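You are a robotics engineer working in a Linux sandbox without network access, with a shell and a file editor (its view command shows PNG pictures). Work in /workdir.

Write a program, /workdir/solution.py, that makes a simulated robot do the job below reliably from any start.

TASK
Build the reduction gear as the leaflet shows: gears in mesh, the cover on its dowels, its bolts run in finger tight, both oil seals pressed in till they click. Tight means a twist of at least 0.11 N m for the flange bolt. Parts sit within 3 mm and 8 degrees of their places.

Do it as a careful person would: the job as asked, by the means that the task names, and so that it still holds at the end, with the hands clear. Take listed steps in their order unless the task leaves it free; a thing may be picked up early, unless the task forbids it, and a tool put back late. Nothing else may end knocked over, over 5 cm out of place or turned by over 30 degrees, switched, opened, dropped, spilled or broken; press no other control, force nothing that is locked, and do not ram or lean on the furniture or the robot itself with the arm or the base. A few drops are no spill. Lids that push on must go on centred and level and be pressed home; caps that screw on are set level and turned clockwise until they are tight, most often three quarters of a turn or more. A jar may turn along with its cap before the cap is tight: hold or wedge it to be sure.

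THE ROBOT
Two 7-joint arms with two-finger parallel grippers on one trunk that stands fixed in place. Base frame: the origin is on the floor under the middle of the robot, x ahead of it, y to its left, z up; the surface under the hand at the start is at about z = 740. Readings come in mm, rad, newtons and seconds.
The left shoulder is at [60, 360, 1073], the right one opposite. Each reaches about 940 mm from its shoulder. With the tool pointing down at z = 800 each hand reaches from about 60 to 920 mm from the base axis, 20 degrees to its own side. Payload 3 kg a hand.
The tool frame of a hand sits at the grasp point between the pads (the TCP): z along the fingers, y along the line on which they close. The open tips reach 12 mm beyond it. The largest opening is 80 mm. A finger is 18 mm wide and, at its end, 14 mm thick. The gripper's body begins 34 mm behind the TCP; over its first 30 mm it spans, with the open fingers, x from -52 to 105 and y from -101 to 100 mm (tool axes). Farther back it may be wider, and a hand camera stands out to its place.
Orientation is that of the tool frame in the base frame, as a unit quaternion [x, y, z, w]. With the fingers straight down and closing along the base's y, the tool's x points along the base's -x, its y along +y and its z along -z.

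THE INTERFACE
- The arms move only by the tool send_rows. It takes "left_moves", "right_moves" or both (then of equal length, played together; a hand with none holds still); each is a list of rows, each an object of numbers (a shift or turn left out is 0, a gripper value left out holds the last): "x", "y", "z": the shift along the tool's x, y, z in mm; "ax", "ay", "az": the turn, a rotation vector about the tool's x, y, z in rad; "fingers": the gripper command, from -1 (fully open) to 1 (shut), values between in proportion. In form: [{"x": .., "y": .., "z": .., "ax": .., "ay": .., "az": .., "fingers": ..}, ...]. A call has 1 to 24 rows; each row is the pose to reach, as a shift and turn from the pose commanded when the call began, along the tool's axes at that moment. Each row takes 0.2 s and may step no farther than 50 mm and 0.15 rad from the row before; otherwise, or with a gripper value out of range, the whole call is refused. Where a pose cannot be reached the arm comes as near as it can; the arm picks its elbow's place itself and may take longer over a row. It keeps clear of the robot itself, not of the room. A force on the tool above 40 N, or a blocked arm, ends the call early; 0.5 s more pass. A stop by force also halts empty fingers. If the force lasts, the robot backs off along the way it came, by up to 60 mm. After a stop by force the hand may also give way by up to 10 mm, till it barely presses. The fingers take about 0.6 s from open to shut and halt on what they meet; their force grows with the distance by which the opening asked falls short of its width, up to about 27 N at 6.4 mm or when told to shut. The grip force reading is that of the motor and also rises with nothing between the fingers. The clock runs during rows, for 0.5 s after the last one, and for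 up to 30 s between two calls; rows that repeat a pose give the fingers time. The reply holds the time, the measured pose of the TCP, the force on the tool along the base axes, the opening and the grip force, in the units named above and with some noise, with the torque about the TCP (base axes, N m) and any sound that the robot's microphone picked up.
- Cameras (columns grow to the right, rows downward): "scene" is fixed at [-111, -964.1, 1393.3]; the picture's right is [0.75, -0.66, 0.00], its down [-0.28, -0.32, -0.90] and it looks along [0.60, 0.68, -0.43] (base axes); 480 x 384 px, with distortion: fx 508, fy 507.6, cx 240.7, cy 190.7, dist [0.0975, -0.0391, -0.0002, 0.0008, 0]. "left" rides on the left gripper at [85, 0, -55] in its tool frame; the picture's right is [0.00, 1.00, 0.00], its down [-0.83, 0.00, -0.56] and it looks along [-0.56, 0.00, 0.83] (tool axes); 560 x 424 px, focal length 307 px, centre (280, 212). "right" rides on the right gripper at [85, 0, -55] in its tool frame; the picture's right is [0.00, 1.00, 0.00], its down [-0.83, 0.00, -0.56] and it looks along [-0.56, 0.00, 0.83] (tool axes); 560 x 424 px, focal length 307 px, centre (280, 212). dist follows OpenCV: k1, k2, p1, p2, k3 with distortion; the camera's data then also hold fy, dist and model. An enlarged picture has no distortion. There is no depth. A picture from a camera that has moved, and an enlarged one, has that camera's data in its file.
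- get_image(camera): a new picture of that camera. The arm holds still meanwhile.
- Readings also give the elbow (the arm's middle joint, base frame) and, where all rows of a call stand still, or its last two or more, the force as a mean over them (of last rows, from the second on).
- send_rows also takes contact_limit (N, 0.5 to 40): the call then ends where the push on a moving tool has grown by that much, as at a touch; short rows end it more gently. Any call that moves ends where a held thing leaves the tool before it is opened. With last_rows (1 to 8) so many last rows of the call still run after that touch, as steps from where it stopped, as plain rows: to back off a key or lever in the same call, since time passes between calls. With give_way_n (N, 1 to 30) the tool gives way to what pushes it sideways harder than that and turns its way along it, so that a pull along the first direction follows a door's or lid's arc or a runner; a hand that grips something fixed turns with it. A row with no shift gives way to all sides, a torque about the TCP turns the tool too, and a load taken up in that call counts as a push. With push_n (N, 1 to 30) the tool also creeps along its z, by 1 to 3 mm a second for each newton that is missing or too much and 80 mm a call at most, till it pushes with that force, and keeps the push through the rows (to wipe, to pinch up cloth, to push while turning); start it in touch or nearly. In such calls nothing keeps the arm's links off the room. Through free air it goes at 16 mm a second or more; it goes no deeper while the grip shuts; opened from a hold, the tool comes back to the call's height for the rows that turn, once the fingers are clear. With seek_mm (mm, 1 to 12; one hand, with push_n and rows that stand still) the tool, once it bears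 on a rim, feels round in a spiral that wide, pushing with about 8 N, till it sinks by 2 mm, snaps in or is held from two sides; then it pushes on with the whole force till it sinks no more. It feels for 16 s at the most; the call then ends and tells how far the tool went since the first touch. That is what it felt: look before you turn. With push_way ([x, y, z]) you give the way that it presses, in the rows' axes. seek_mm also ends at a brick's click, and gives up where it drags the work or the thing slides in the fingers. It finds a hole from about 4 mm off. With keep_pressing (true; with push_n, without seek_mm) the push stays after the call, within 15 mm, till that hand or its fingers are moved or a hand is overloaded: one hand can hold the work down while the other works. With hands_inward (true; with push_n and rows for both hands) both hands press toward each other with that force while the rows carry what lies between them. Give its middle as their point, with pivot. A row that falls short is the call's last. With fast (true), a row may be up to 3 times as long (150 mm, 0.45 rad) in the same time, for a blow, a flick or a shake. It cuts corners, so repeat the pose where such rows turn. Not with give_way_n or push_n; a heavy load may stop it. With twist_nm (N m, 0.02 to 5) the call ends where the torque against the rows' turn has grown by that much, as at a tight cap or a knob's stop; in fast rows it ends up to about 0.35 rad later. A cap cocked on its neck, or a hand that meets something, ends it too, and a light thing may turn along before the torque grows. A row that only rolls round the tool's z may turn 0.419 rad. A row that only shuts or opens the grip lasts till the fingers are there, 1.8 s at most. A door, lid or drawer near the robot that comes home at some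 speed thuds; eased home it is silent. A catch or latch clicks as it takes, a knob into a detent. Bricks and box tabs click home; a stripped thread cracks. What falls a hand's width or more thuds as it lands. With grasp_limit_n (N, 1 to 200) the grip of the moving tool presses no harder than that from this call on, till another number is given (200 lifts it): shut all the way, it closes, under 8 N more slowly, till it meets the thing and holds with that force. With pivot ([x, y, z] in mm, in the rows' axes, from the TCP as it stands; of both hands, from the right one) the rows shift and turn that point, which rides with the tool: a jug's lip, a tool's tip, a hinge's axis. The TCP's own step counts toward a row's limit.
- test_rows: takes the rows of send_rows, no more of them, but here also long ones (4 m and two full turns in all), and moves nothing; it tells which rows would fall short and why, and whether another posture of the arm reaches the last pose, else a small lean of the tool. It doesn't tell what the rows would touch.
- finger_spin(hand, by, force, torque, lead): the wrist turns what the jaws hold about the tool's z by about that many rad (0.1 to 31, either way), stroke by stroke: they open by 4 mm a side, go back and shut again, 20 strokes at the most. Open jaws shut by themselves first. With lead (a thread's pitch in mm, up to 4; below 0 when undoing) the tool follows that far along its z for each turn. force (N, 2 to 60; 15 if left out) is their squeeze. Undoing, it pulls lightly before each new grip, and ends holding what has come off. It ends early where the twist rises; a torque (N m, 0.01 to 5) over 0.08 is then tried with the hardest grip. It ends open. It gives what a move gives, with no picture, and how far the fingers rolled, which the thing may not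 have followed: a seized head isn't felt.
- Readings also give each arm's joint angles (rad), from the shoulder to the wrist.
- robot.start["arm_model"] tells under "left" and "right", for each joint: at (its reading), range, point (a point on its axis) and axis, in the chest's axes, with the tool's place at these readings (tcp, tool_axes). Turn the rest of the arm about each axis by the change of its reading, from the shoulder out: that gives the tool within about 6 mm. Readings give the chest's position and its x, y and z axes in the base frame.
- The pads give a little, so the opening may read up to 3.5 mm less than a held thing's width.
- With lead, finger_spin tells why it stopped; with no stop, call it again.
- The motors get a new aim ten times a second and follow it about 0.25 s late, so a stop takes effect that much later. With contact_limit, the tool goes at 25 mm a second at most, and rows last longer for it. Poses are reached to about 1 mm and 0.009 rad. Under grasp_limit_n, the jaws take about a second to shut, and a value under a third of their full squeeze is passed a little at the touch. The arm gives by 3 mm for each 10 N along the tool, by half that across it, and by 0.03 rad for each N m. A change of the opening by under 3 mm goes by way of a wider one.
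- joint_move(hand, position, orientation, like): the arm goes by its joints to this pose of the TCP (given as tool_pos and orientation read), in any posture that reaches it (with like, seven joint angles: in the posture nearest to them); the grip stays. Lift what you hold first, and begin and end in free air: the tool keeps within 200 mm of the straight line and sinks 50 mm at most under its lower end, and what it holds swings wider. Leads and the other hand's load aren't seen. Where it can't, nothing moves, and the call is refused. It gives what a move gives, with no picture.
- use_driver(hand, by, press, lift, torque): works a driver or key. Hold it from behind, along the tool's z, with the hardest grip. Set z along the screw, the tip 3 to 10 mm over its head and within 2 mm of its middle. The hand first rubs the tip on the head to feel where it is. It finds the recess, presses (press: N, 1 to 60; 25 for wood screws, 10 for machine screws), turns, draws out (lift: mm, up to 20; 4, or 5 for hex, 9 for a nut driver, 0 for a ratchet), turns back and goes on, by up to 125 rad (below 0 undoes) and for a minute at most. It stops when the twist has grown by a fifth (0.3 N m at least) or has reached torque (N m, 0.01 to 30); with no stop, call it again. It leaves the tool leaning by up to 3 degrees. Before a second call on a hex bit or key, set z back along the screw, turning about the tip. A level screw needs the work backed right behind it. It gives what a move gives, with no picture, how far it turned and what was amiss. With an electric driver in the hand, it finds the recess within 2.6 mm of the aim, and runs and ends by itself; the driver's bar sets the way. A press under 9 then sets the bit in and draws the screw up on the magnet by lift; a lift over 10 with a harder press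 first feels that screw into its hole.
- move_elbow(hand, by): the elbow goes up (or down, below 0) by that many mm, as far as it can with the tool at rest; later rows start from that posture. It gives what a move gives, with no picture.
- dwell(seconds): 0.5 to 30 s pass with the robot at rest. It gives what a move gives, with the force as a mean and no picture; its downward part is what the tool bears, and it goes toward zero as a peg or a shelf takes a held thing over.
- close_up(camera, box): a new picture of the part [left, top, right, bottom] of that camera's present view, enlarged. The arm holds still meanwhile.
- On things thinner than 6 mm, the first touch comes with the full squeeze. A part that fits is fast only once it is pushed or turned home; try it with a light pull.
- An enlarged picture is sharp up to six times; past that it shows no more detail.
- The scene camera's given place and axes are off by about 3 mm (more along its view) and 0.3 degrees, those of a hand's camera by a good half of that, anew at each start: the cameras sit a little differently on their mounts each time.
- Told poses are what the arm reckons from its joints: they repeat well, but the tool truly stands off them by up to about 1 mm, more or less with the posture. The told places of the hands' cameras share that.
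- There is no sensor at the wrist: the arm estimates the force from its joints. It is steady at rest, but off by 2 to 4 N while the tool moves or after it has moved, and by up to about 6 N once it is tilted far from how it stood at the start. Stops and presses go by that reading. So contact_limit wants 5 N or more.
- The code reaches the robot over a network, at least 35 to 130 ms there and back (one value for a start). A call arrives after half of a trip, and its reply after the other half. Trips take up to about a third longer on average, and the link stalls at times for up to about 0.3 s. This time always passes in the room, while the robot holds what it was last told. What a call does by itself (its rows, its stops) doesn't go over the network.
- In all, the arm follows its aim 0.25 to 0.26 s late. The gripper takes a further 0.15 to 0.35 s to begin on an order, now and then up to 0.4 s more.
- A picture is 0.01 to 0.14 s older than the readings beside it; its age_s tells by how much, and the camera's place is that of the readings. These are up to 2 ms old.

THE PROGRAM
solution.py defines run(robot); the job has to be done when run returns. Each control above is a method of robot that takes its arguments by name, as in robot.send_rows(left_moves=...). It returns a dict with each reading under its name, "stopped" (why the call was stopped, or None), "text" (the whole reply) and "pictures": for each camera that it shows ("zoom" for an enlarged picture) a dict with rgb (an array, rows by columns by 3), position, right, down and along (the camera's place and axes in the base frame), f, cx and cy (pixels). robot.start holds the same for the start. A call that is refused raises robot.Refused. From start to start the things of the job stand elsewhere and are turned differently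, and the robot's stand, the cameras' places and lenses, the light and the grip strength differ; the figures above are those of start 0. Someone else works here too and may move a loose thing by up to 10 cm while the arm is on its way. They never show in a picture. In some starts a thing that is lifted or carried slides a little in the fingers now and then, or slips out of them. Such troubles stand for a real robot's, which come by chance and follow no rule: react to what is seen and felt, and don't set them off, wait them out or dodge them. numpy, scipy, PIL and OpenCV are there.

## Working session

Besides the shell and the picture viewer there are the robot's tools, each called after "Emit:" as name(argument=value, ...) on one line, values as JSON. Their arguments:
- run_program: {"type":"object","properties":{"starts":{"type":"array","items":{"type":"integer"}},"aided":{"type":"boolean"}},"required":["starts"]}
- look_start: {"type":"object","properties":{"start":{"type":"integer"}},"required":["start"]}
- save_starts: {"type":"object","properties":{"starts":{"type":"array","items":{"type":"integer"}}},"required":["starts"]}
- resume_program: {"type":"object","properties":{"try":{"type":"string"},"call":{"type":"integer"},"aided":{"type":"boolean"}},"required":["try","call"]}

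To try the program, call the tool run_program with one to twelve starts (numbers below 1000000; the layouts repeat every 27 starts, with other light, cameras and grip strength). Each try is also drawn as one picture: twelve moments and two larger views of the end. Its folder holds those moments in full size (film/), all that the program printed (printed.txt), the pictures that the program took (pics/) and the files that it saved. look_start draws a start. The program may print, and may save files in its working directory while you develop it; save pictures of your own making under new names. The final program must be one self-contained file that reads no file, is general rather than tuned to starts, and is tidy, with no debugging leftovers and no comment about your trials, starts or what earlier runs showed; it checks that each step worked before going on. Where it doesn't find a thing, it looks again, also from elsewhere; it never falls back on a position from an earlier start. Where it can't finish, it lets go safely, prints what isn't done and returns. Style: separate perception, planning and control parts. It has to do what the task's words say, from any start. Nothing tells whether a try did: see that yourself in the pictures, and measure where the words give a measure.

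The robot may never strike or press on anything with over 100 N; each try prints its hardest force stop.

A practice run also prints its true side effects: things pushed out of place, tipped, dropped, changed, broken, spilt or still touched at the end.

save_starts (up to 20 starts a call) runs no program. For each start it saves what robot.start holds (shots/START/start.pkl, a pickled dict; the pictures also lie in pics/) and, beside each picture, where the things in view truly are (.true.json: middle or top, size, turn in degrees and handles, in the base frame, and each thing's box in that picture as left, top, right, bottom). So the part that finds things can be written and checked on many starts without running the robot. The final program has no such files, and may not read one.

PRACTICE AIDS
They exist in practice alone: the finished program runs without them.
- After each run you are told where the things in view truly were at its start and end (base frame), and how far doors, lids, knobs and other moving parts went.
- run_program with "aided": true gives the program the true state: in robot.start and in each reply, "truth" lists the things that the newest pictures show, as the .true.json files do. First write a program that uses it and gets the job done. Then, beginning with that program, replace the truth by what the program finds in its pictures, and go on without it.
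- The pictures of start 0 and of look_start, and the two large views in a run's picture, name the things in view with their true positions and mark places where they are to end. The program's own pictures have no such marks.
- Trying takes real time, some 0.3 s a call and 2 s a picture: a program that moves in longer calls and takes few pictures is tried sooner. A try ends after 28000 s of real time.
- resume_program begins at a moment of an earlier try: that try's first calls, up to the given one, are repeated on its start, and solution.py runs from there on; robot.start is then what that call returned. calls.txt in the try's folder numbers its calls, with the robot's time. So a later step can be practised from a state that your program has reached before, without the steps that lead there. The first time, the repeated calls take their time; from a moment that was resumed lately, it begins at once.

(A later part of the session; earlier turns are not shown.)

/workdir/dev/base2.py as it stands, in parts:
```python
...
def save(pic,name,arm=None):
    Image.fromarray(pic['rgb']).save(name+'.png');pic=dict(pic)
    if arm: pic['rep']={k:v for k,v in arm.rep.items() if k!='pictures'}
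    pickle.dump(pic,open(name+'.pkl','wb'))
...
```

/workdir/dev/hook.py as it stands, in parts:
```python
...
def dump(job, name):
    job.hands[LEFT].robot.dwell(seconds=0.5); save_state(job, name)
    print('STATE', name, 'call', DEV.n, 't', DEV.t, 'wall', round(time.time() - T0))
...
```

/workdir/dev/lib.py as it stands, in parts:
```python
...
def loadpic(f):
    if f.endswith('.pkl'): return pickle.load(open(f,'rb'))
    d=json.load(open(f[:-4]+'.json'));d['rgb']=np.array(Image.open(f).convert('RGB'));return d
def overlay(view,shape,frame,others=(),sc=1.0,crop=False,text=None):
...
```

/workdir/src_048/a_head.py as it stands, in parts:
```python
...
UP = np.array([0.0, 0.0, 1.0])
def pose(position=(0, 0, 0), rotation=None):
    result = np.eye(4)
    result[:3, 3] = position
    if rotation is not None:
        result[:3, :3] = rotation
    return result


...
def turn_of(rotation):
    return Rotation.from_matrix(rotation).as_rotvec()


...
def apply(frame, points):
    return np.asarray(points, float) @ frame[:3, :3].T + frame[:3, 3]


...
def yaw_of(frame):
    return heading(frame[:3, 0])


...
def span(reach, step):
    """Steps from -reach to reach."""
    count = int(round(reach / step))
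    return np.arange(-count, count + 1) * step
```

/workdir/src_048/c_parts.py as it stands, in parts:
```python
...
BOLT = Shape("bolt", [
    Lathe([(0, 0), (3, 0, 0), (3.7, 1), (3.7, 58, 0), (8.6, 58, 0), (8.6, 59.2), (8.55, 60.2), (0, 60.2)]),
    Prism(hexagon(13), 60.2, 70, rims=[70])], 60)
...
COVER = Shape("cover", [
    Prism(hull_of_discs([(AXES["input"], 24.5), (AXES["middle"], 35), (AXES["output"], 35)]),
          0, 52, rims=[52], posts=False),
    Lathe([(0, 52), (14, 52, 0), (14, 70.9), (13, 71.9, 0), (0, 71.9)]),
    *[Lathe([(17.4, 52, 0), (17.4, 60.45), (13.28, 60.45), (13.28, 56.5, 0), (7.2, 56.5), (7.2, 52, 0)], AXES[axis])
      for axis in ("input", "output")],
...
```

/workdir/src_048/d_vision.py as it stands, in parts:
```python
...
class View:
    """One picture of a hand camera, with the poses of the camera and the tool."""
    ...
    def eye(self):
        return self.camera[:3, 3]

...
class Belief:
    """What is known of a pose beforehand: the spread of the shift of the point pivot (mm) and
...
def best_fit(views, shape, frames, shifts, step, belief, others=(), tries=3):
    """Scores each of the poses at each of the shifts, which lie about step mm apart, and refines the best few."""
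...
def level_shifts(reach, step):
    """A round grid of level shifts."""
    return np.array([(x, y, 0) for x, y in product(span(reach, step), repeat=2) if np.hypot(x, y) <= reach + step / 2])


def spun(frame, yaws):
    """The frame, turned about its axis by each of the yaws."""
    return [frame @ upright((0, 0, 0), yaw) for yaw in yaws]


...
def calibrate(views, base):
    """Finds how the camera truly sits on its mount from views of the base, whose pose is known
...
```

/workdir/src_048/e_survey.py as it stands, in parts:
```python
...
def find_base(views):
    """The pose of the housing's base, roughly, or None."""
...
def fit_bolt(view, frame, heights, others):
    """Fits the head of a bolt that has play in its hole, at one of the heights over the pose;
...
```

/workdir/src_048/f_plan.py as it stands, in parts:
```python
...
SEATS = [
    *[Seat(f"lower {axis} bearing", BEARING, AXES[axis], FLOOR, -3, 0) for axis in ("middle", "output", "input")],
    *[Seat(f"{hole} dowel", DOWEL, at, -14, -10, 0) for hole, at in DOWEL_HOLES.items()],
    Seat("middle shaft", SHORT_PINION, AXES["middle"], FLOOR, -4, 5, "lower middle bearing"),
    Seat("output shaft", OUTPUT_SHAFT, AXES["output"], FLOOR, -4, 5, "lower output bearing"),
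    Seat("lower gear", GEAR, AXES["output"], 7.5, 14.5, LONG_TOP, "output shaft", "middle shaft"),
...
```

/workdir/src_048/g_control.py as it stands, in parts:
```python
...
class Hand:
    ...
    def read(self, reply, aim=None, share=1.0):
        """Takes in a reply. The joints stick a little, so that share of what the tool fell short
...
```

```bash
cd /workdir; cat src/g_control.py; grep -n "def fit_bolt" -A22 src/*.py
```

```text
# ======================================================================================
# Control
# ======================================================================================

ROW_KEYS = ("x", "y", "z", "ax", "ay", "az")
ROWS_A_CALL = 24
ROW_TURN_RAD = 0.13
TOUCH_N = 6.0
FULL_GRIP_N = 200.0
OUT_OF_REACH = "out of reach"
PLAIN_POSTURE = [0.0, 0.3, 0.0, 2.1, 0.0, 0.7, -2.6]


class Trouble(Exception):
    """Something did not go as planned."""


@dataclass
class Load:
    """A part between the fingers: its pose in the tool's frame, and the opening that holds it."""
    shape: Shape
    held: np.ndarray
    grip: Grip
    gap: float

    @property
    def points(self):
        return apply(self.held, self.shape.skin)


class Hand:
    """One arm with its gripper and its camera. tool is where the hand reads that it is, and aim
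    is the pose from which the next rows are counted. Both are told as the camera's data tell
    them, which stand off the arm's own readings by offset. base is the pose of the housing's base
    as this hand sees it, and sounds collects all that is heard."""

    def __init__(self, robot, sign, sounds):
        self.robot, self.sign, self.sounds = robot, sign, sounds
        self.side = "left" if sign == LEFT else "right"
        self.correction, self.offset = np.eye(4), np.zeros(3)
        self.base, self.load = None, None
        self.read(robot.start)

    def call(self, control, **arguments):
        try:
            reply = getattr(self.robot, control)(**arguments)
        except self.robot.Refused as refusal:
            raise Trouble(f"{control} was refused: {refusal}") from refusal
        for line in reply["text"].splitlines():
            if line.startswith("heard"):
                self.sounds += re.findall("[a-z]+", line)[1:]
        return reply

    def read(self, reply, aim=None, share=1.0):
        """Takes in a reply. The joints stick a little, so that share of what the tool fell short
        of its aim is made up for in the next move."""
        rotation = Rotation.from_quat(reply[f"{self.side}_orientation"]).as_matrix()
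        self.tool = pose(reply[f"{self.side}_tool_pos"] + self.offset, rotation)
        self.joints = reply[f"{self.side}_joint angles"]
        self.gap = float(reply[f"{self.side}_finger_gap"])
        if aim is None or np.linalg.norm(turn_of(aim[:3, :3] @ rotation.T)) > 0.012:
            aim = self.tool
        self.aim = shifted(aim, share * (self.tool[:3, 3] - aim[:3, 3]))
        if self.load is not None and self.gap < self.load.gap - 3:
            lost, self.load = self.load, None
            raise Trouble(f"the {lost.shape.name} slipped out of the fingers")

    @property
    def place(self):
        return self.tool[:3, 3]

    @property
    def winding(self):
        """How far the upper arm or the forearm has rolled from the plain posture; 1 is far."""
        return max(abs(self.joints[2]) / 1.4, abs(self.joints[4]) / 2.3)

    def rows_through(self, goals, step):
        """Poses that lead through the goals in straight lines."""
        rows, last = [], self.aim
        for goal in goals:
            shift, twist = goal[:3, 3] - last[:3, 3], turn_of(goal[:3, :3] @ last[:3, :3].T)
            count = int(max(np.linalg.norm(shift) / step, np.linalg.norm(twist) / ROW_TURN_RAD)) + 1
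            for share in np.arange(1, count + 1) / count:
                rows.append(pose(last[:3, 3] + share * shift, turn(share * twist) @ last[:3, :3]))
            last = goal
        return rows

    def send(self, frames, gap=None, **options):
        """One call of rows to the poses, with the fingers that far open if gap is given."""
        steps = [inverse(self.aim) @ frame for frame in frames]
        rows = [dict(zip(ROW_KEYS, map(float, [*step[:3, 3], *turn_of(step[:3, :3])]))) for step in steps]
        if gap is not None:
            rows = [dict(row, fingers=float(1 - gap / 40)) for row in rows]
        return self.call("send_rows", **{f"{self.side}_moves": rows}, **options)

    def move(self, *goals, step=40.0, rest=1, gap=None, **options):
        """Goes through the goals; returns why it was stopped, or None."""
        frames = self.rows_through(goals, step) + [goals[-1]] * rest
        for first in range(0, len(frames), ROWS_A_CALL):
            chunk = frames[first:first + ROWS_A_CALL]
            reply = self.send(chunk, gap, **options)
            stopped = reply["stopped"] or (OUT_OF_REACH if OUT_OF_REACH in reply["text"] else None)
            self.read(reply, chunk[-1], 1.0 if stopped else 0.6)
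            if stopped:
                return stopped
        return None

    def nudge(self, by, **options):
        return self.move(shifted(self.aim, by), **options)

    def lower(self, goal, stages=(0.0,), limit=TOUCH_N):
        """Feels its way down to the pose by way of those heights over it; returns how high it stays."""
        for height in stages:
            if self.move(shifted(goal, height * UP), contact_limit=limit, step=5):
                break
        return self.place[2] - goal[2, 3]

    def reaches(self, goal, within, limit=TOUCH_N):
        """Whether it gets down to the pose. The force is read poorly, so a first touch may be none."""
        return any(self.lower(goal, limit=limit) < within for _ in range(2))

    def push_down(self, force, pull=None):
        """Presses down with that force, and then perhaps draws the fingertips along."""
        way = self.aim[:3, :3].T @ -UP
        rows = [] if pull is None else self.rows_through([shifted(self.aim, pull)], 4)
        self.read(self.send([self.aim] * 8 + rows, push_n=force, push_way=way.tolist()))

    def swing_to(self, goal):
        """Goes to the pose by the joints, and arrives in the plain posture."""
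        self.read(self.call("joint_move", hand=self.side, position=(goal[:3, 3] - self.offset).tolist(),
                            orientation=Rotation.from_matrix(goal[:3, :3]).as_quat().tolist(), like=PLAIN_POSTURE))

    def set_gap(self, gap, force=FULL_GRIP_N):
        """Opens or shuts the fingers; whatever they held no longer counts as their load."""
        self.load = None
        self.read(self.send([self.aim], gap, grasp_limit_n=force), self.aim, 0.0)

    def look(self, points=None):
        """Takes a picture, enlarged to the points if there are any."""
        if points is None:
            picture = self.call("get_image", camera=self.side)["pictures"][self.side]
        else:
            box = picture_box(self.tool @ CAMERA_MOUNT @ self.correction, points)
            picture = self.call("close_up", camera=self.side, box=box)["pictures"]["zoom"]
        view = View(picture, self.correction, self.gap)
        drift = view.tool[:3, 3] - self.place
        self.tool, self.aim, self.offset = view.tool, shifted(self.aim, drift), self.offset + drift
        return view
src/e_survey.py:273:def fit_bolt(view, frame, heights, others):
src/e_survey.py-274-    """Fits the head of a bolt that has play in its hole, at one of the heights over the pose;
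src/e_survey.py-275-    returns the upright pose under that head."""
src/e_survey.py-276-    head = UP * 65
src/e_survey.py-277-    belief = Belief(frame, (0.6, 0.6, 5), (0.3, 0.3, 100), head)
src/e_survey.py-278-    shifts = np.vstack([level_shifts(1, 0.5) + height * UP for height in heights])
src/e_survey.py-279-    fit = best_fit([view], BOLT, spun(frame, span(30, 3)), shifts, 0.7, belief, others)
src/e_survey.py-280-    return Fit(upright(apply(fit.frame, head) - head, yaw_of(fit.frame)), fit.score)
```

```bash
cd /workdir; python - <<'E'
from PIL import Image, ImageDraw
import numpy as np
def sheet(run,names,out,w=4):
    ims=[]
    for n in names:
        im=Image.open(f'runs/{run}/pics/{n}.png').convert('RGB'); im.thumbnail((420,330))
        a=np.clip(255*(np.array(im)/255.)**.7,0,255).astype('uint8'); im=Image.fromarray(a); ImageDraw.Draw(im).text((3,3),n,fill=(255,255,0)); ims.append(im)
    S=Image.new('RGB',(420*w,330*((len(ims)+w-1)//w)))
    for i,im in enumerate(ims): S.paste(im,(420*(i%w),330*(i//w)))
    S.save(out)
sheet('048_start53',['1027_zoom','1034_zoom','1035_zoom','1042_zoom','1045_zoom','1176_zoom','1178_zoom','1186_zoom'],'/tmp/a53.png')
sheet('048_start52',['294_zoom','303_zoom','305_zoom','307_zoom','309_left','311_left','314_left','316_left','318_left','320_zoom','322_zoom','368_zoom'],'/tmp/a52.png')
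E
```

```text
(no output)
```

View /tmp/a53.png

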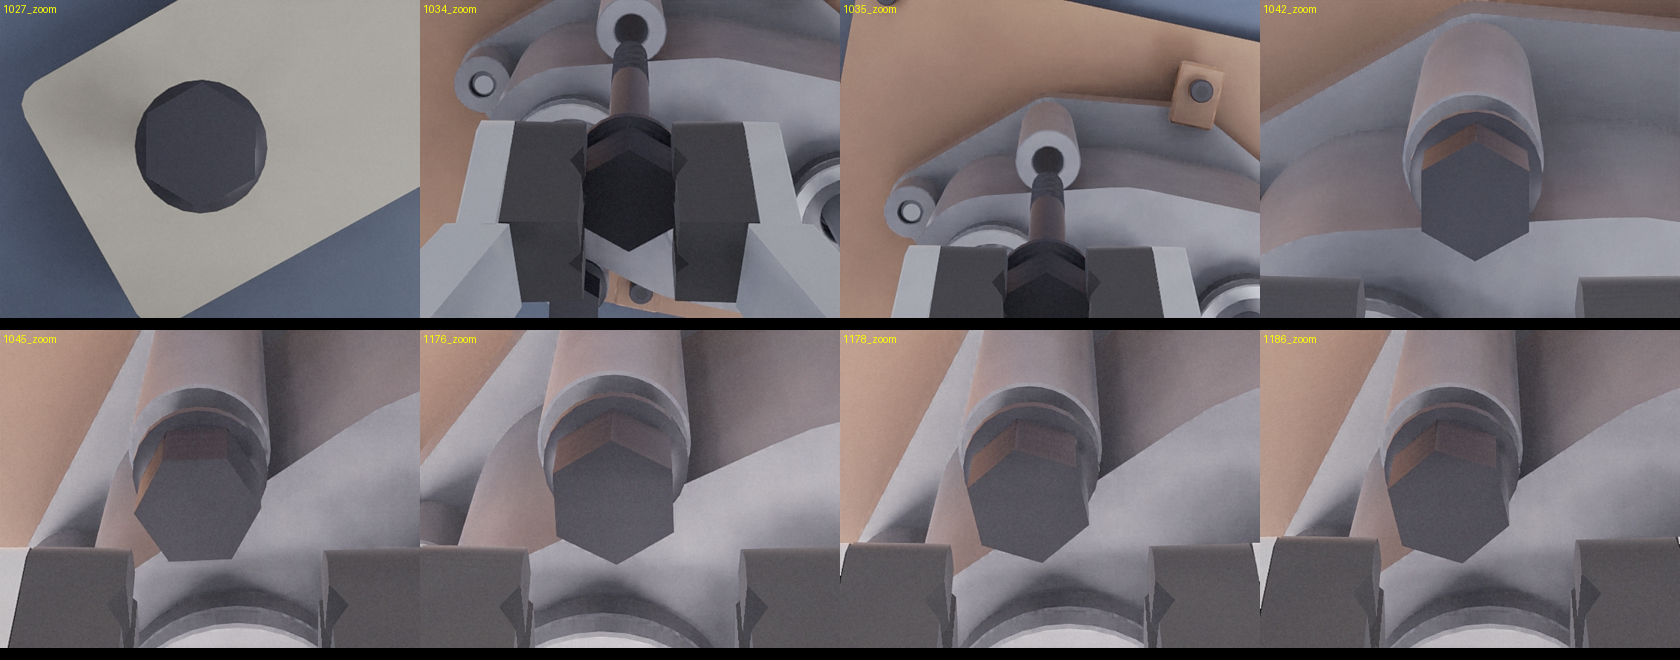

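View /tmp/a52.png

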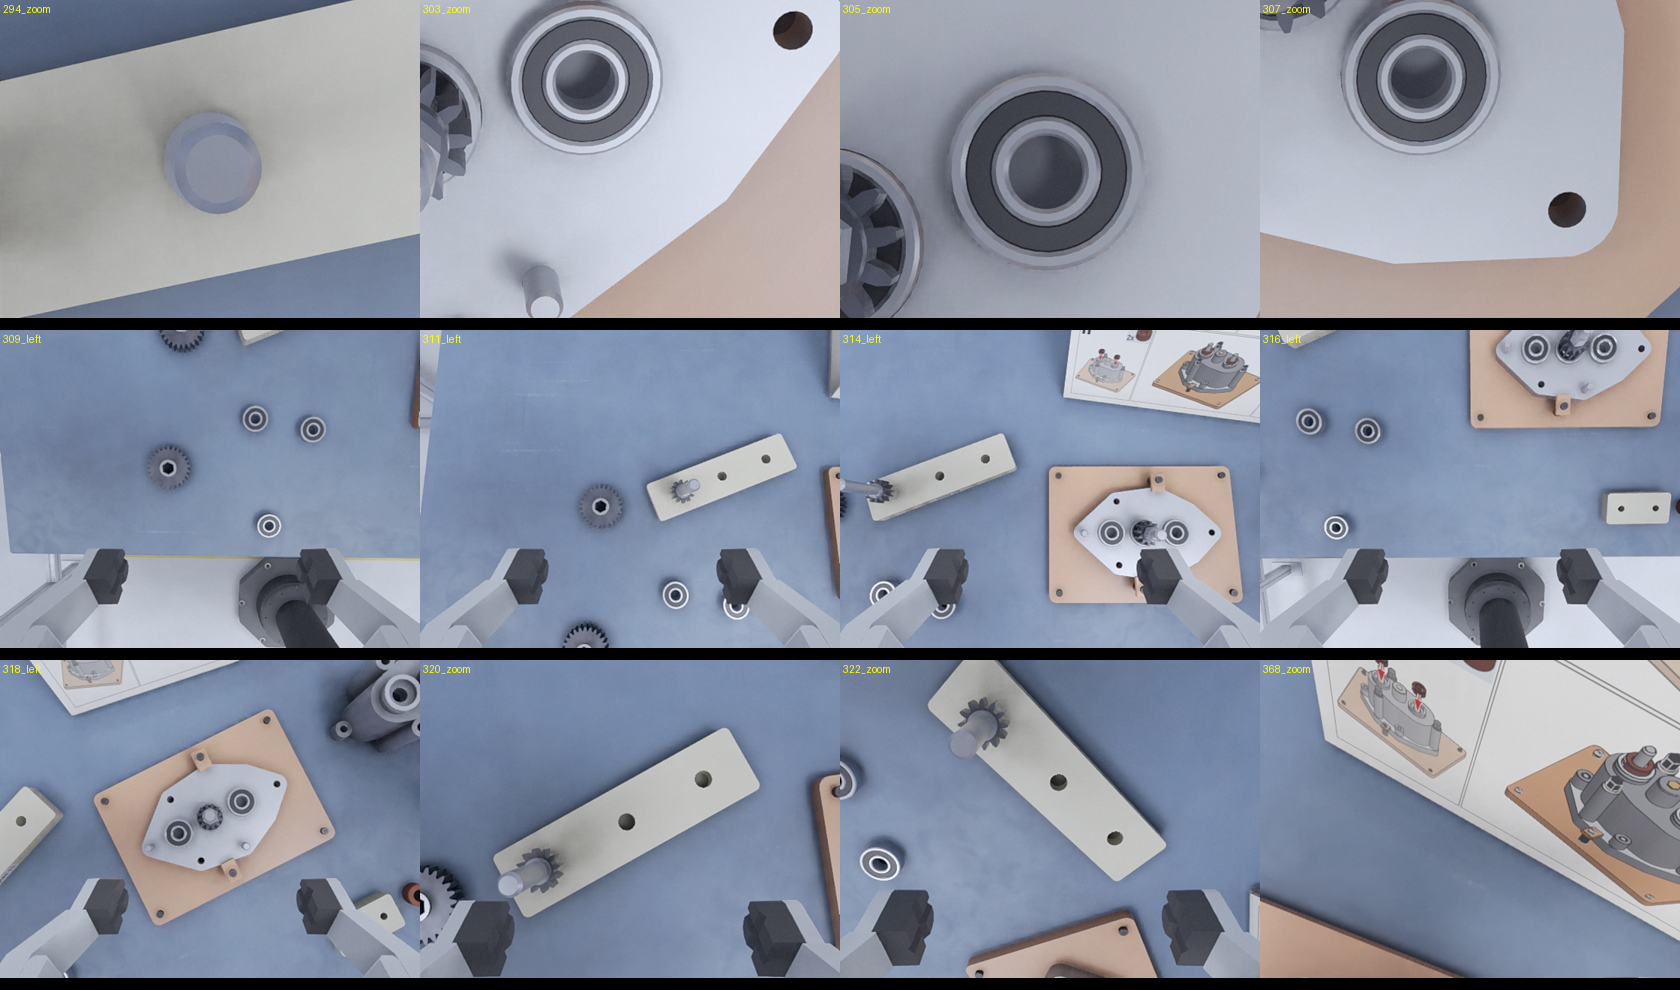

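```bash
cd /workdir; cat dev/lib.py | head -80; ls dev; grep -n "^def calibrate" -A32 src/e_survey.py; grep -n "^def best_fit" -A25 src/d_vision.py; grep -n "^class Belief" -A25 src/d_vision.py; grep -n "^BOLT = " -A8 src/c_parts.py; ls runs/048_start53/pics | grep png | sort -n | head -32 | tr '\n' ' '
```

```text
import sys,glob,pickle,json,os
_src=''.join(open(f).read() for f in sorted(glob.glob('/workdir/src/[a-y]_*.py')))
exec(compile(_src,'all','exec'))
from PIL import Image
np.set_printoptions(precision=2,suppress=True,linewidth=170)
def corr(dl):
    dl=np.array(dl,float);return pose(dl[:3],turn(-dl[3:]/1000))
ML=corr([-0.91,-1.57,0.8,-0.11,-0.92,3.06]);MR=corr([-1.01,-0.2,-0.12,-0.43,-1.48,3.71])
def loadpic(f):
    if f.endswith('.pkl'): return pickle.load(open(f,'rb'))
    d=json.load(open(f[:-4]+'.json'));d['rgb']=np.array(Image.open(f).convert('RGB'));return d
def overlay(view,shape,frame,others=(),sc=1.0,crop=False,text=None):
    im=np.clip(255*(view.rgb/255.)**.8,0,255).astype(np.uint8)
    im=cv2.resize(im,None,fx=sc,fy=sc,interpolation=cv2.INTER_CUBIC)
    P,D=visible_edges(view,shape,frame,others)
    if len(P):
        o=apply(frame,P);u=view.project(o);off,su=view.nearest_edges(u,view.normals(o,D@frame[:3,:3].T),2)
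        u=(u+.5)*sc-.5
        for p,s in zip(u,su*np.exp(-(off/2)**2)): cv2.circle(im,tuple(int(a) for a in np.round(p*16)),12,(0,255,0) if s>.4 else (255,0,0),-1,cv2.LINE_AA,4)
        if crop:
            a=np.maximum(u.min(0)-20,0).astype(int);b=(u.max(0)+20).astype(int);im=im[a[1]:b[1],a[0]:b[0]].copy()
    if text: cv2.putText(im,text,(3,13),0,0.45,(255,255,0),1)
    return im
def sheet(ims,out,W=1900):
    rows=[[]];w=0
    for i in ims:
        if w+i.shape[1]>W and rows[-1]: rows.append([]);w=0
        rows[-1].append(i);w+=i.shape[1]
    H=[max(i.shape[0] for i in r) for r in rows];M=np.zeros((sum(H),max(sum(i.shape[1] for i in r) for r in rows),3),np.uint8);y=0
    for r,h in zip(rows,H):
        x=0
        for i in r: M[y:y+i.shape[0],x:x+i.shape[1]]=i;x+=i.shape[1]
        y+=h
    Image.fromarray(M).save(out)
def loadview(f,M=None):
    v=View.__new__(View);v.__dict__=pickle.load(open(f,'rb'))
    if M is not None: v.camera=v.told@M
    return v
def label(im,t):
    im=im.copy();cv2.putText(im,t,(3,13),0,0.45,(255,255,0),1);return im
def truth(st): return json.load(open(f'/workdir/shots/{st}/pics/000_scene.true.json'))['things']
KINDS = {k.name: k for k in list(globals().values()) if isinstance(k, (Shape, Furniture))}
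class Unpk(pickle.Unpickler):
    def persistent_load(s, name): return KINDS[name]
def loadstate(name):
    st = Unpk(open(f'/workdir/runs/{name}.state', 'rb')).load()
    st['things'] = [Thing(**t) for t in st['things']]; st['fitted'] = {k: st['things'][i] for k, i in st['fitted'].items()}
    for s, ms in list(st.get('mem', {}).items()):
        out = []
        for d, feet in ms:
            v = View.__new__(View); v.__dict__ = d; m = Memory(v, [Thing(**t) for t in feet]); out.append(m)
        st['mem'][s] = out
    return st
a.png
b.png
b2.py
base.py
base2.py
brief.sh
build.sh
cal.pkl
ed.py
geo.py
go.sh
hook.py
last.sh
lib.py
m0.png
m1.png
m2.png
m_base.py
m_cal.py
m_leaf.py
m_mount.py
m_rack.py
m_side.py
m_side2.py
m_side3.py
m_starts.py
mk.py
mont.py
montage.py
strays.pkl
t_b.py
t_c.py
t_cal.py
t_close.py
t_cover.py
t_d.py
t_dims.py
t_e.py
t_f.py
t_fit.py
t_g.py
t_guess.py
t_h.py
t_hub.py
t_knob.py
t_lying.py
t_names.py
t_plan.py
t_raise.py
t_search.py
t_set.py
t_stance.py
t_stray.py
t_stray2.py
t_survey.py
t_tone.py
t_tone2.py
t_tone3.py
t_true.py
t_true2.py
t_true3.py
t_turn.py
t_w.py
x_close.py
x_drop.py
x_full.py
x_inject.py
x_lag.py
x_post.py
x_run.py
x_spin.py
x_spin2.py
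x_stat.py
x_survey.py
x_torque.py
253:def best_fit(views, shape, frames, shifts, step, belief, others=(), tries=3):
254-    """Scores each of the poses at each of the shifts, which lie about step mm apart, and refines the best few."""
255-    scores = np.zeros((len(frames), len(shifts)))
256-    for view in views:
257-        points, directions = visible_edges(view, shape, belief.frame, others)
258-        if len(points) >= 12:
259-            slack = int(0.4 * step * view.scale(apply(belief.frame, belief.pivot)))
260-            scores += edge_scores(view, points, directions, frames, shifts, slack)
261-    marks = [(0, 0, 0), (0, 0, shape.height), (shape.radius * bool(shape.period), 0, 0)]
262-    fits, tried = [], []
263-    for index in np.argsort(-scores, axis=None)[:3000]:
264-        frame = shifted(frames[index // len(shifts)], shifts[index % len(shifts)])
265-        if all(np.linalg.norm(apply(frame, marks) - other, axis=1).max() >= 2.5 * step for other in tried):
266-            fits.append(refine(views, shape, frame, belief, others))
267-            tried.append(apply(frame, marks))
268-        if len(fits) == tries:
269-            break
270-    return max(fits, key=lambda fit: fit.score)
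271-
272-
273-def level_shifts(reach, step):
274-    """A round grid of level shifts."""
275-    return np.array([(x, y, 0) for x, y in product(span(reach, step), repeat=2) if np.hypot(x, y) <= reach + step / 2])
276-
277-
278-def spun(frame, yaws):
208:class Belief:
209-    """What is known of a pose beforehand: the spread of the shift of the point pivot (mm) and
210-    of the turn about it (degrees), along the columns of axes."""
211-    frame: np.ndarray
212-    shift: tuple
213-    twist: tuple
214-    pivot: np.ndarray = field(default_factory=lambda: np.zeros(3))
215-    axes: np.ndarray = field(default_factory=lambda: np.eye(3))
216-
217-
218-def refine(views, shape, frame, belief, others=(), reaches=(6, 4, 3, 2, 2, 2)):
219-    """Moves the pose till the shape's edges lie on those of the pictures."""
220-    spread = np.concatenate([belief.shift, np.radians(belief.twist)])
221-    whiten = np.kron(np.eye(2), belief.axes.T) / spread[:, None]
222-    edges, score = [], 0.0
223-    for index, reach in enumerate(reaches):
224-        if index in (0, 3):
225-            edges = [visible_edges(view, shape, frame, others) for view in views]
226-        pivot = apply(frame, belief.pivot)
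227-        drift = np.concatenate([pivot - apply(belief.frame, belief.pivot),
228-                                turn_of(frame[:3, :3] @ belief.frame[:3, :3].T)])
229-        normal, pull = whiten.T @ whiten, -whiten.T @ whiten @ drift
230-        support = []
231-        for view, (points, directions) in zip(views, edges):
232-            if len(points) < 12:
233-                continue
31:BOLT = Shape("bolt", [
32-    Lathe([(0, 0), (3, 0, 0), (3.7, 1), (3.7, 58, 0), (8.6, 58, 0), (8.6, 59.2), (8.55, 60.2), (0, 60.2)]),
33-    Prism(hexagon(13), 60.2, 70, rims=[70])], 60)
34-JOURNAL = [(0, 0), (4.5, 0, 0), (6, 2), (6, 10, 0)]
35-OUTPUT_SHAFT = Shape("output shaft", [
36-    Lathe(JOURNAL + [(10, 10), (10, 12.5), (6, 12.5, 0), (6, 25.5), (6, 85.8), (4.45, 87.8), (0, 87.8)]),
37-    Prism(hexagon(14, 0), 12.5, 22.5, rims=[12.5])], 60)
38-SHORT_PINION = Shape("short pinion shaft", [
39-    Lathe(JOURNAL + [(9.4, 10, 0), (9.4, 27.5), (6, 27.5, 0), (6, 41.2), (6, 50.8), (4.45, 52.8), (0, 52.8)]),
000_left.png 000_right.png 000_scene.png 007_left.png 009_left.png 011_left.png 014_left.png 016_zoom.png 019_zoom.png 021_zoom.png 024_zoom.png 026_zoom.png 029_left.png 033_right.png 035_right.png 037_right.png 040_right.png 042_zoom.png 045_zoom.png 047_zoom.png 049_zoom.png 052_zoom.png 055_right.png 059_zoom.png 069_zoom.png 070_zoom.png 079_zoom.png 082_left.png 084_zoom.png 094_zoom.png 095_zoom.png 123_zoom.png 
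```

```bash
cd /workdir; python - <<'E'
import numpy as np
for run in ['048_start53','048_start51','048_start48']:
    L=[l.split() for l in open(f'runs/{run}/calls.txt')]
    t=[float(l[1]) for l in L]; k=[l[3] for l in L]
    # print stretches of many send_rows
    i=0
    while i<len(L):
        j=i
        while j<len(L) and k[j]=='send_rows': j+=1
        if j-i>40: print(run,i+1,j-i,' '.join(f'{t[m]-t[m-1]:.1f}' for m in range(i,j)))
        i=j+1
E
```

```text
048_start53 659 124 1.3 1.2 1.0 2.1 1.7 1.0 3.0 1.2 1.7 1.6 3.2 2.1 1.6 1.7 3.2 2.0 1.6 1.6 3.4 1.2 1.6 1.7 3.2 1.4 1.6 1.6 3.8 2.1 2.4 1.7 4.0 2.2 1.6 1.6 3.2 2.3 1.7 1.6 3.3 1.4 1.6 1.6 3.5 1.7 1.6 1.6 3.7 1.7 1.6 1.6 3.2 2.1 1.6 1.6 3.2 2.5 1.6 1.7 3.7 1.4 1.6 1.7 3.2 2.0 1.6 1.6 3.5 2.1 1.6 1.7 3.6 2.3 1.6 1.7 3.4 2.5 1.6 1.6 3.7 1.4 1.6 1.6 3.0 1.2 1.7 1.6 3.6 2.2 1.5 1.7 3.2 1.9 1.7 1.6 3.2 2.2 1.6 1.6 3.0 1.2 1.6 1.6 3.0 1.3 2.3 1.7 4.4 1.7 1.6 1.6 3.3 1.3 1.6 1.6 3.2 2.9 1.6 1.6 4.0 1.7 1.6 1.7 2.1 2.4
048_start53 812 123 1.6 1.2 1.0 2.1 1.8 0.9 4.2 2.1 1.7 1.6 4.1 2.1 1.6 1.6 3.4 1.8 1.7 1.6 3.6 2.2 1.6 1.6 3.8 2.2 1.6 1.6 3.8 1.3 1.6 1.6 3.4 1.7 1.7 1.6 3.4 1.6 1.7 1.6 3.6 2.1 1.7 1.6 3.6 1.6 1.6 1.8 3.3 1.2 1.6 1.6 4.1 1.6 1.6 1.6 4.1 1.7 1.6 1.6 3.5 2.1 1.6 1.6 4.1 2.1 1.6 1.7 3.9 1.6 1.6 1.6 3.5 2.1 1.6 1.7 3.4 1.4 1.6 1.6 3.7 1.2 1.6 1.7 3.6 2.0 1.6 1.6 3.9 2.1 1.6 1.6 3.5 2.1 1.6 1.6 3.5 2.1 1.6 1.6 3.7 2.1 1.6 1.6 3.7 2.3 1.6 1.7 4.1 1.5 1.7 1.7 3.8 2.2 1.6 1.6 3.9 1.6 1.6 1.6 4.1 1.2 2.1 2.0 1.6
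048_start53 981 127 2.0 1.2 1.1 1.3 1.7 1.6 3.9 1.7 1.6 1.7 3.7 1.7 1.6 1.7 3.6 1.6 1.7 1.7 3.4 1.3 1.6 1.7 3.8 1.6 1.7 1.6 4.0 2.2 1.6 1.7 3.4 1.6 1.6 1.7 3.6 1.9 1.7 1.6 4.0 2.4 1.6 1.7 3.7 1.6 1.6 1.6 3.7 1.6 1.7 1.6 4.1 1.8 1.7 1.6 4.1 1.8 1.6 1.6 4.1 1.8 1.7 1.6 4.0 1.4 1.7 1.6 4.0 2.0 1.8 1.6 4.1 2.7 1.6 1.7 3.8 2.5 1.6 1.8 4.3 2.4 1.6 1.8 4.1 1.8 1.6 1.7 3.6 2.5 1.6 1.7 3.6 2.5 1.8 1.6 4.0 1.9 1.6 1.6 3.9 1.8 1.6 1.6 3.9 2.2 1.6 1.6 4.5 2.1 1.6 1.6 4.1 2.0 1.6 1.8 4.1 1.6 1.6 1.7 4.0 2.0 1.6 1.6 4.1 1.6 1.6 3.4 1.6
048_start51 385 124 1.3 1.1 1.0 1.8 1.5 0.9 3.2 2.0 1.6 1.5 3.1 2.1 1.5 1.6 3.7 2.1 1.5 1.6 3.5 1.7 1.5 1.6 3.3 1.2 1.5 1.6 3.9 1.6 2.3 1.5 3.7 2.0 1.6 1.5 3.2 2.5 1.6 1.5 4.3 1.7 1.5 1.6 3.5 1.2 1.5 1.5 3.6 1.4 1.5 1.5 3.6 1.5 1.6 1.5 3.4 2.0 1.6 1.5 3.4 2.0 1.6 1.5 3.1 1.6 1.5 1.6 3.6 1.7 1.5 1.5 3.4 2.1 1.5 1.5 3.3 2.0 1.6 1.5 3.6 2.2 1.6 1.5 3.4 2.0 1.6 1.5 3.6 2.0 1.6 1.5 3.6 1.5 2.3 1.6 4.1 1.5 1.5 1.6 3.6 1.5 1.5 1.7 2.9 1.9 1.5 1.6 3.5 1.9 1.7 1.5 3.6 2.3 1.5 1.5 3.6 1.7 1.6 1.5 3.1 1.7 1.6 1.5 2.4 2.3
048_start51 538 123 1.2 1.2 0.9 1.7 1.6 0.7 3.0 1.8 1.5 1.6 2.9 2.1 1.6 1.6 3.1 2.1 1.5 1.7 3.1 2.0 1.6 1.5 3.2 2.2 1.7 1.5 3.2 1.1 1.5 1.6 3.1 2.1 1.5 1.6 2.9 2.0 1.6 1.5 3.2 2.1 1.5 1.5 3.2 1.5 1.6 1.5 3.1 2.1 1.5 1.6 3.3 1.2 1.5 1.5 3.2 1.1 1.6 1.5 3.2 1.1 1.5 1.6 3.1 1.7 1.5 1.6 2.9 2.0 1.6 1.5 3.2 2.0 1.5 1.7 3.1 1.9 1.5 1.6 3.1 1.7 1.6 1.6 3.1 2.1 1.5 1.5 3.2 2.0 1.6 1.7 3.1 2.1 1.5 1.6 3.3 2.5 1.5 1.6 2.9 1.2 1.5 1.5 3.2 1.1 1.6 1.5 3.4 2.0 1.5 2.3 3.9 1.2 1.5 1.6 2.9 2.1 1.5 1.5 3.2 2.0 1.6 1.9 1.5
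048_start51 691 123 1.9 1.2 0.9 1.1 1.6 1.6 3.2 2.0 1.6 1.5 3.3 1.5 1.6 1.5 3.2 1.5 1.6 1.5 3.4 2.0 1.5 1.6 3.1 2.1 1.5 1.5 3.3 1.7 1.5 1.6 3.5 2.3 1.5 1.6 3.5 2.1 1.7 1.5 3.2 2.0 1.5 1.6 3.1 2.1 1.5 1.5 3.2 1.9 1.5 1.6 3.7 2.1 1.5 1.5 3.4 2.1 1.5 1.5 3.6 2.2 1.5 1.5 3.6 2.0 1.6 1.5 3.4 1.9 1.6 1.5 3.2 2.0 1.6 1.5 3.6 1.1 1.6 1.5 3.8 1.5 1.5 1.6 4.3 1.5 1.6 1.6 3.6 1.6 1.6 1.6 3.6 2.0 1.6 1.5 3.2 1.8 1.5 1.6 3.6 1.6 1.7 1.5 3.2 1.7 1.5 1.6 3.7 1.4 1.5 1.6 3.1 1.7 1.5 1.5 3.6 2.1 1.5 1.6 3.1 2.4 2.1 1.9 1.6
048_start48 366 124 1.4 1.1 1.0 1.1 1.6 1.0 3.0 1.3 1.6 1.5 3.2 1.9 1.6 1.5 3.2 2.0 2.4 1.5 4.2 2.8 1.5 1.6 3.2 1.8 1.6 1.6 3.6 2.2 2.4 1.5 3.6 2.1 2.3 1.6 4.7 1.9 1.5 1.6 3.4 2.1 2.3 1.5 3.9 2.3 1.6 1.6 3.3 2.3 1.5 1.6 3.0 2.2 1.6 1.5 3.8 2.1 1.5 1.6 3.6 1.6 1.5 1.6 3.0 1.6 1.6 2.3 3.9 2.1 1.5 1.6 3.2 2.2 1.6 1.6 3.3 1.2 1.6 1.5 3.0 1.7 1.5 1.6 3.1 2.1 1.6 1.5 3.2 1.5 1.5 2.3 3.0 1.4 1.5 1.6 4.1 1.9 1.7 1.6 3.4 1.5 1.6 1.7 3.6 2.0 2.3 1.6 4.8 1.6 1.6 1.6 3.6 1.4 1.6 1.5 4.1 2.0 1.6 1.5 3.4 2.1 1.8 1.6 2.3 2.4
048_start48 519 124 1.3 1.2 0.9 2.1 1.6 0.7 3.2 2.1 1.5 1.6 3.2 1.5 1.6 1.6 3.1 2.1 1.6 1.6 3.6 1.7 1.5 1.6 3.2 2.0 1.6 1.7 3.1 2.3 1.6 1.5 3.4 2.1 1.5 1.6 3.2 1.6 1.6 1.7 3.1 2.3 1.5 1.6 3.2 1.8 1.6 1.6 3.2 1.1 1.6 1.7 3.1 2.1 1.5 1.6 3.2 2.1 1.5 1.6 3.2 1.5 1.6 1.5 3.2 2.1 1.5 1.6 3.6 1.8 1.6 1.6 3.6 2.4 2.3 1.6 4.8 2.0 1.6 1.7 3.5 1.5 1.6 1.6 3.3 2.1 1.6 1.5 3.2 2.0 1.7 1.6 3.2 2.2 1.6 1.5 3.2 1.9 1.5 1.6 3.2 2.0 1.6 1.6 3.3 1.7 1.5 1.6 3.2 1.7 1.5 1.6 3.1 2.1 1.6 1.5 3.6 1.4 1.5 1.6 3.2 2.2 1.6 1.6 1.9 2.4
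048_start48 673 123 1.9 1.2 1.0 1.8 1.6 1.6 3.1 1.4 1.6 1.5 3.2 2.1 1.5 1.6 4.0 2.3 1.6 1.5 3.6 1.9 1.6 1.5 3.8 1.9 1.5 1.6 3.6 2.1 1.5 1.6 4.0 2.1 1.5 1.6 3.1 1.2 1.6 1.3 3.8 2.1 1.6 1.5 3.2 1.5 1.6 1.6 3.1 1.7 1.7 1.6 3.2 1.9 1.6 1.5 3.6 2.1 2.3 1.6 3.9 1.8 1.6 1.7 3.1 1.7 1.6 1.6 3.5 1.7 1.6 1.6 3.6 2.1 1.6 1.5 4.0 1.2 1.6 1.7 4.0 1.9 1.6 1.5 3.2 2.1 1.5 1.6 3.6 1.1 1.6 1.6 3.1 2.1 1.6 1.5 3.8 2.1 1.6 1.5 4.3 1.8 1.5 1.6 4.0 1.2 1.5 1.6 4.0 2.1 1.5 1.6 4.0 2.1 1.5 1.6 4.6 2.1 1.6 1.5 3.6 1.8 1.6 2.4 1.6
```

```bash
cd /workdir; grep -n "^def calibrate" -A34 src/*.py | cut -d- -f3- ; grep -n "^def find_base" -A14 src/*.py | cut -d- -f3-; cat > dev/t_bolt53.py <<'E'
exec(open('/workdir/dev/lib.py').read())
R='/workdir/runs/048_start53/pics/'
def V(n,c=np.eye(4),gap=80): return View(loadpic(R+n+'.png'),c,gap)
views=[V(n) for n in ('007_left','009_left','011_left','014_left')]
base=find_base(views)
c,base=calibrate([V(n) for n in ('016_zoom','019_zoom','021_zoom','024_zoom','026_zoom')],base)
print(base[:3,3],yaw_of(base),c[:3,3])
pickle.dump((c,base),open('/tmp/cal53.pkl','wb'))
E
time python dev/t_bolt53.py; for n in 1034 1035 1042 1045 1176 1178; do cat runs/048_start53/pics/${n}_zoom.json; echo; done
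```

```text
src/d_vision.py:301:def calibrate(views, base):
    """Finds how the camera truly sits on its mount from views of the base, whose pose is known
    roughly. Returns the camera's correction and the base's pose, or None."""
    belief = Belief(base, (9, 9, 5), (1, 1, 4))
    fits = [best_fit([view], BASE, spun(base, span(3, 1)), level_shifts(9, 1), 1, belief) for view in views]
    seen = [(view.told, inverse(view.camera) @ fit.frame) for view, fit in zip(views, fits) if fit.score > 0.5]
    if len(seen) < 3:
        return None

    def unpack(x):
        return pose(x[:3], turn(np.radians(x[3:6]))), base @ upright(x[6:9], x[9])

    def misfit(x):
        correction, place = unpack(x)
        errors = [x[:6] / (2, 2, 2, 0.3, 0.3, 0.3), [(place[2, 3] - TABLE - BASE_HEIGHT) / 0.6]]
        for told, relative in seen:
            error = inverse(place) @ told @ correction @ relative
            errors += [error[:3, 3] / (0.2, 0.2, 0.3), turn_of(error[:3, :3]) / (0.005, 0.005, 0.0007)]
        return np.concatenate(errors)

    return unpack(least_squares(misfit, np.zeros(10)).x)
src/e_survey.py:104:def find_base(views):
    """The pose of the housing's base, roughly, or None."""
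    for plate in PATTERNS[FIXTURE].matches(views)[:1]:
        view = min(views, key=lambda view: apart(view.eye, plate.frame[:3, 3]))
        guesses = spun(shifted(plate.frame, BASE_HEIGHT * UP), (0, 180))
        fits = [best_fit([view], BASE, spun(guess, span(4, 2)), level_shifts(14, 2), 2,
                         Belief(guess, (9, 9, 1), (0.2, 0.2, 5))) for guess in guesses]
        best = max(fits, key=lambda fit: fit.score)
        if best.score > 0.5:
            return upright((*best.frame[:2, 3], TABLE + BASE_HEIGHT), yaw_of(best.frame))
    return None


def find_racks(views):
    """The poses of the racks that show, by kind; the y axis of each points to the robot's left."""
[788.12   2.64 765.55] -0.040409314713412386 [ 1.36  2.41 -5.98]
{"position": [875.6, 40.9, 1005.3], "right": [0.209, -0.9779, 0.0018], "down": [-0.9722, -0.2077, 0.1076], "along": [-0.1048, -0.0241, -0.9942], "f": 959.7, "cx": 279.2, "cy": -95.9, "age_s": 0.043}
{"position": [875.7, 40.8, 1005.3], "right": [0.2088, -0.9779, 0.0016], "down": [-0.9722, -0.2075, 0.1078], "along": [-0.1051, -0.0241, -0.9942], "f": 889.0, "cx": 275.7, "cy": 89.7, "age_s": 0.046}
{"position": [876.6, 38.8, 981.4], "right": [0.2171, -0.9761, -0.0108], "down": [-0.9699, -0.2168, 0.1104], "along": [-0.1101, -0.0135, -0.9938], "f": 1694.7, "cx": 281.4, "cy": -87.1, "age_s": 0.043}
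{"position": [882.4, 10.2, 945.4], "right": [-0.3447, -0.9387, 0.0047], "down": [-0.9096, 0.3353, 0.2457], "along": [-0.2322, 0.0805, -0.9693], "f": 1419.0, "cx": 311.2, "cy": -110.2, "age_s": 0.034}
{"position": [885.7, 22.1, 944.8], "right": [-0.1775, -0.9842, 0.0036], "down": [-0.9542, 0.1731, 0.244], "along": [-0.2408, 0.0399, -0.9697], "f": 1511.9, "cx": 293.5, "cy": -138.2, "age_s": 0.031}
{"position": [883.1, 11.3, 944.2], "right": [-0.3456, -0.9384, -0.0013], "down": [-0.9091, 0.3344, 0.2483], "along": [-0.2326, 0.0871, -0.9686], "f": 1407.4, "cx": 287.6, "cy": -112.6, "age_s": 0.048}
real	0m5.771s
user	0m3.666s
sys	0m0.449s
```

```bash
cd /workdir; cat > dev/t_bolt53b.py <<'E'
exec(open('/workdir/dev/lib.py').read())
R='/workdir/runs/048_start53/pics/'
c,base=pickle.load(open('/tmp/cal53.pkl','rb'))
print(turn_of(c[:3,:3])*1000)
def V(n,gap=19): return View(loadpic(R+n+'.png'),c,gap)
seat=[s for s in SEATS if s.name=='far bolt'][0]
frame=base@pose((*seat.at,0)); cover=(COVER,base)
ims=[]
for n in ('1042_zoom','1045_zoom','1176_zoom','1178_zoom','1186_zoom'):
    v=V(n); f=fit_bolt(v,frame,range(-8,3),[cover])
    print(n,round(f.score,2),f.frame[:3,3]-frame[:3,3],round(yaw_of(f.frame),1))
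    head=UP*65
    belief = Belief(frame, (2, 2, 5), (1.5, 1.5, 100), head)
    shifts = np.vstack([level_shifts(3, 0.5) + height * UP for height in range(-8,3)])
    g = best_fit([v], BOLT, spun(frame, span(30, 3)), shifts, 0.7, belief, [cover])
    print('   wide',round(g.score,2),apply(g.frame,head)-head-frame[:3,3],round(yaw_of(g.frame),1),np.degrees(g.frame[:2,2]))
    ims+= [overlay(v,BOLT,f.frame,[cover],text=n),overlay(v,BOLT,g.frame,[cover],text='wide'),overlay(v,COVER,base,[(BOLT,g.frame)],text='cover')]
sheet([cv2.resize(i,None,fx=.7,fy=.7,interpolation=cv2.INTER_AREA) for i in ims[:12]],'/tmp/b.png',1250)
E
time python dev/t_bolt53b.py
```

```text
[ 8.97 -5.02  0.28]
1042_zoom 0.12 [ 0.37 -1.02 -8.  ] 28.4
   wide 0.22 [ 2.35 -2.63 -6.52] 18.0 [ 0.79 -0.35]
1045_zoom 0.6 [0.88 1.29 1.99] -17.4
   wide 0.6 [0.89 1.29 2.  ] -17.4 [0.16 0.1 ]
1176_zoom 0.18 [ 0.75  0.86 -5.81] -11.8
   wide 0.69 [1.71 1.8  2.02] 22.0 [-0.06  0.23]
1178_zoom 0.18 [ 0.59  0.91 -5.27] -3.4
   wide 0.64 [1.93 1.89 2.47] 21.8 [0.02 0.26]
1186_zoom 0.2 [ 0.96  0.59 -6.43] -3.6
   wide 0.65 [1.98 2.15 2.46] 21.8 [-0.13  0.38]
real	0m5.123s
user	0m3.595s
sys	0m0.507s
```

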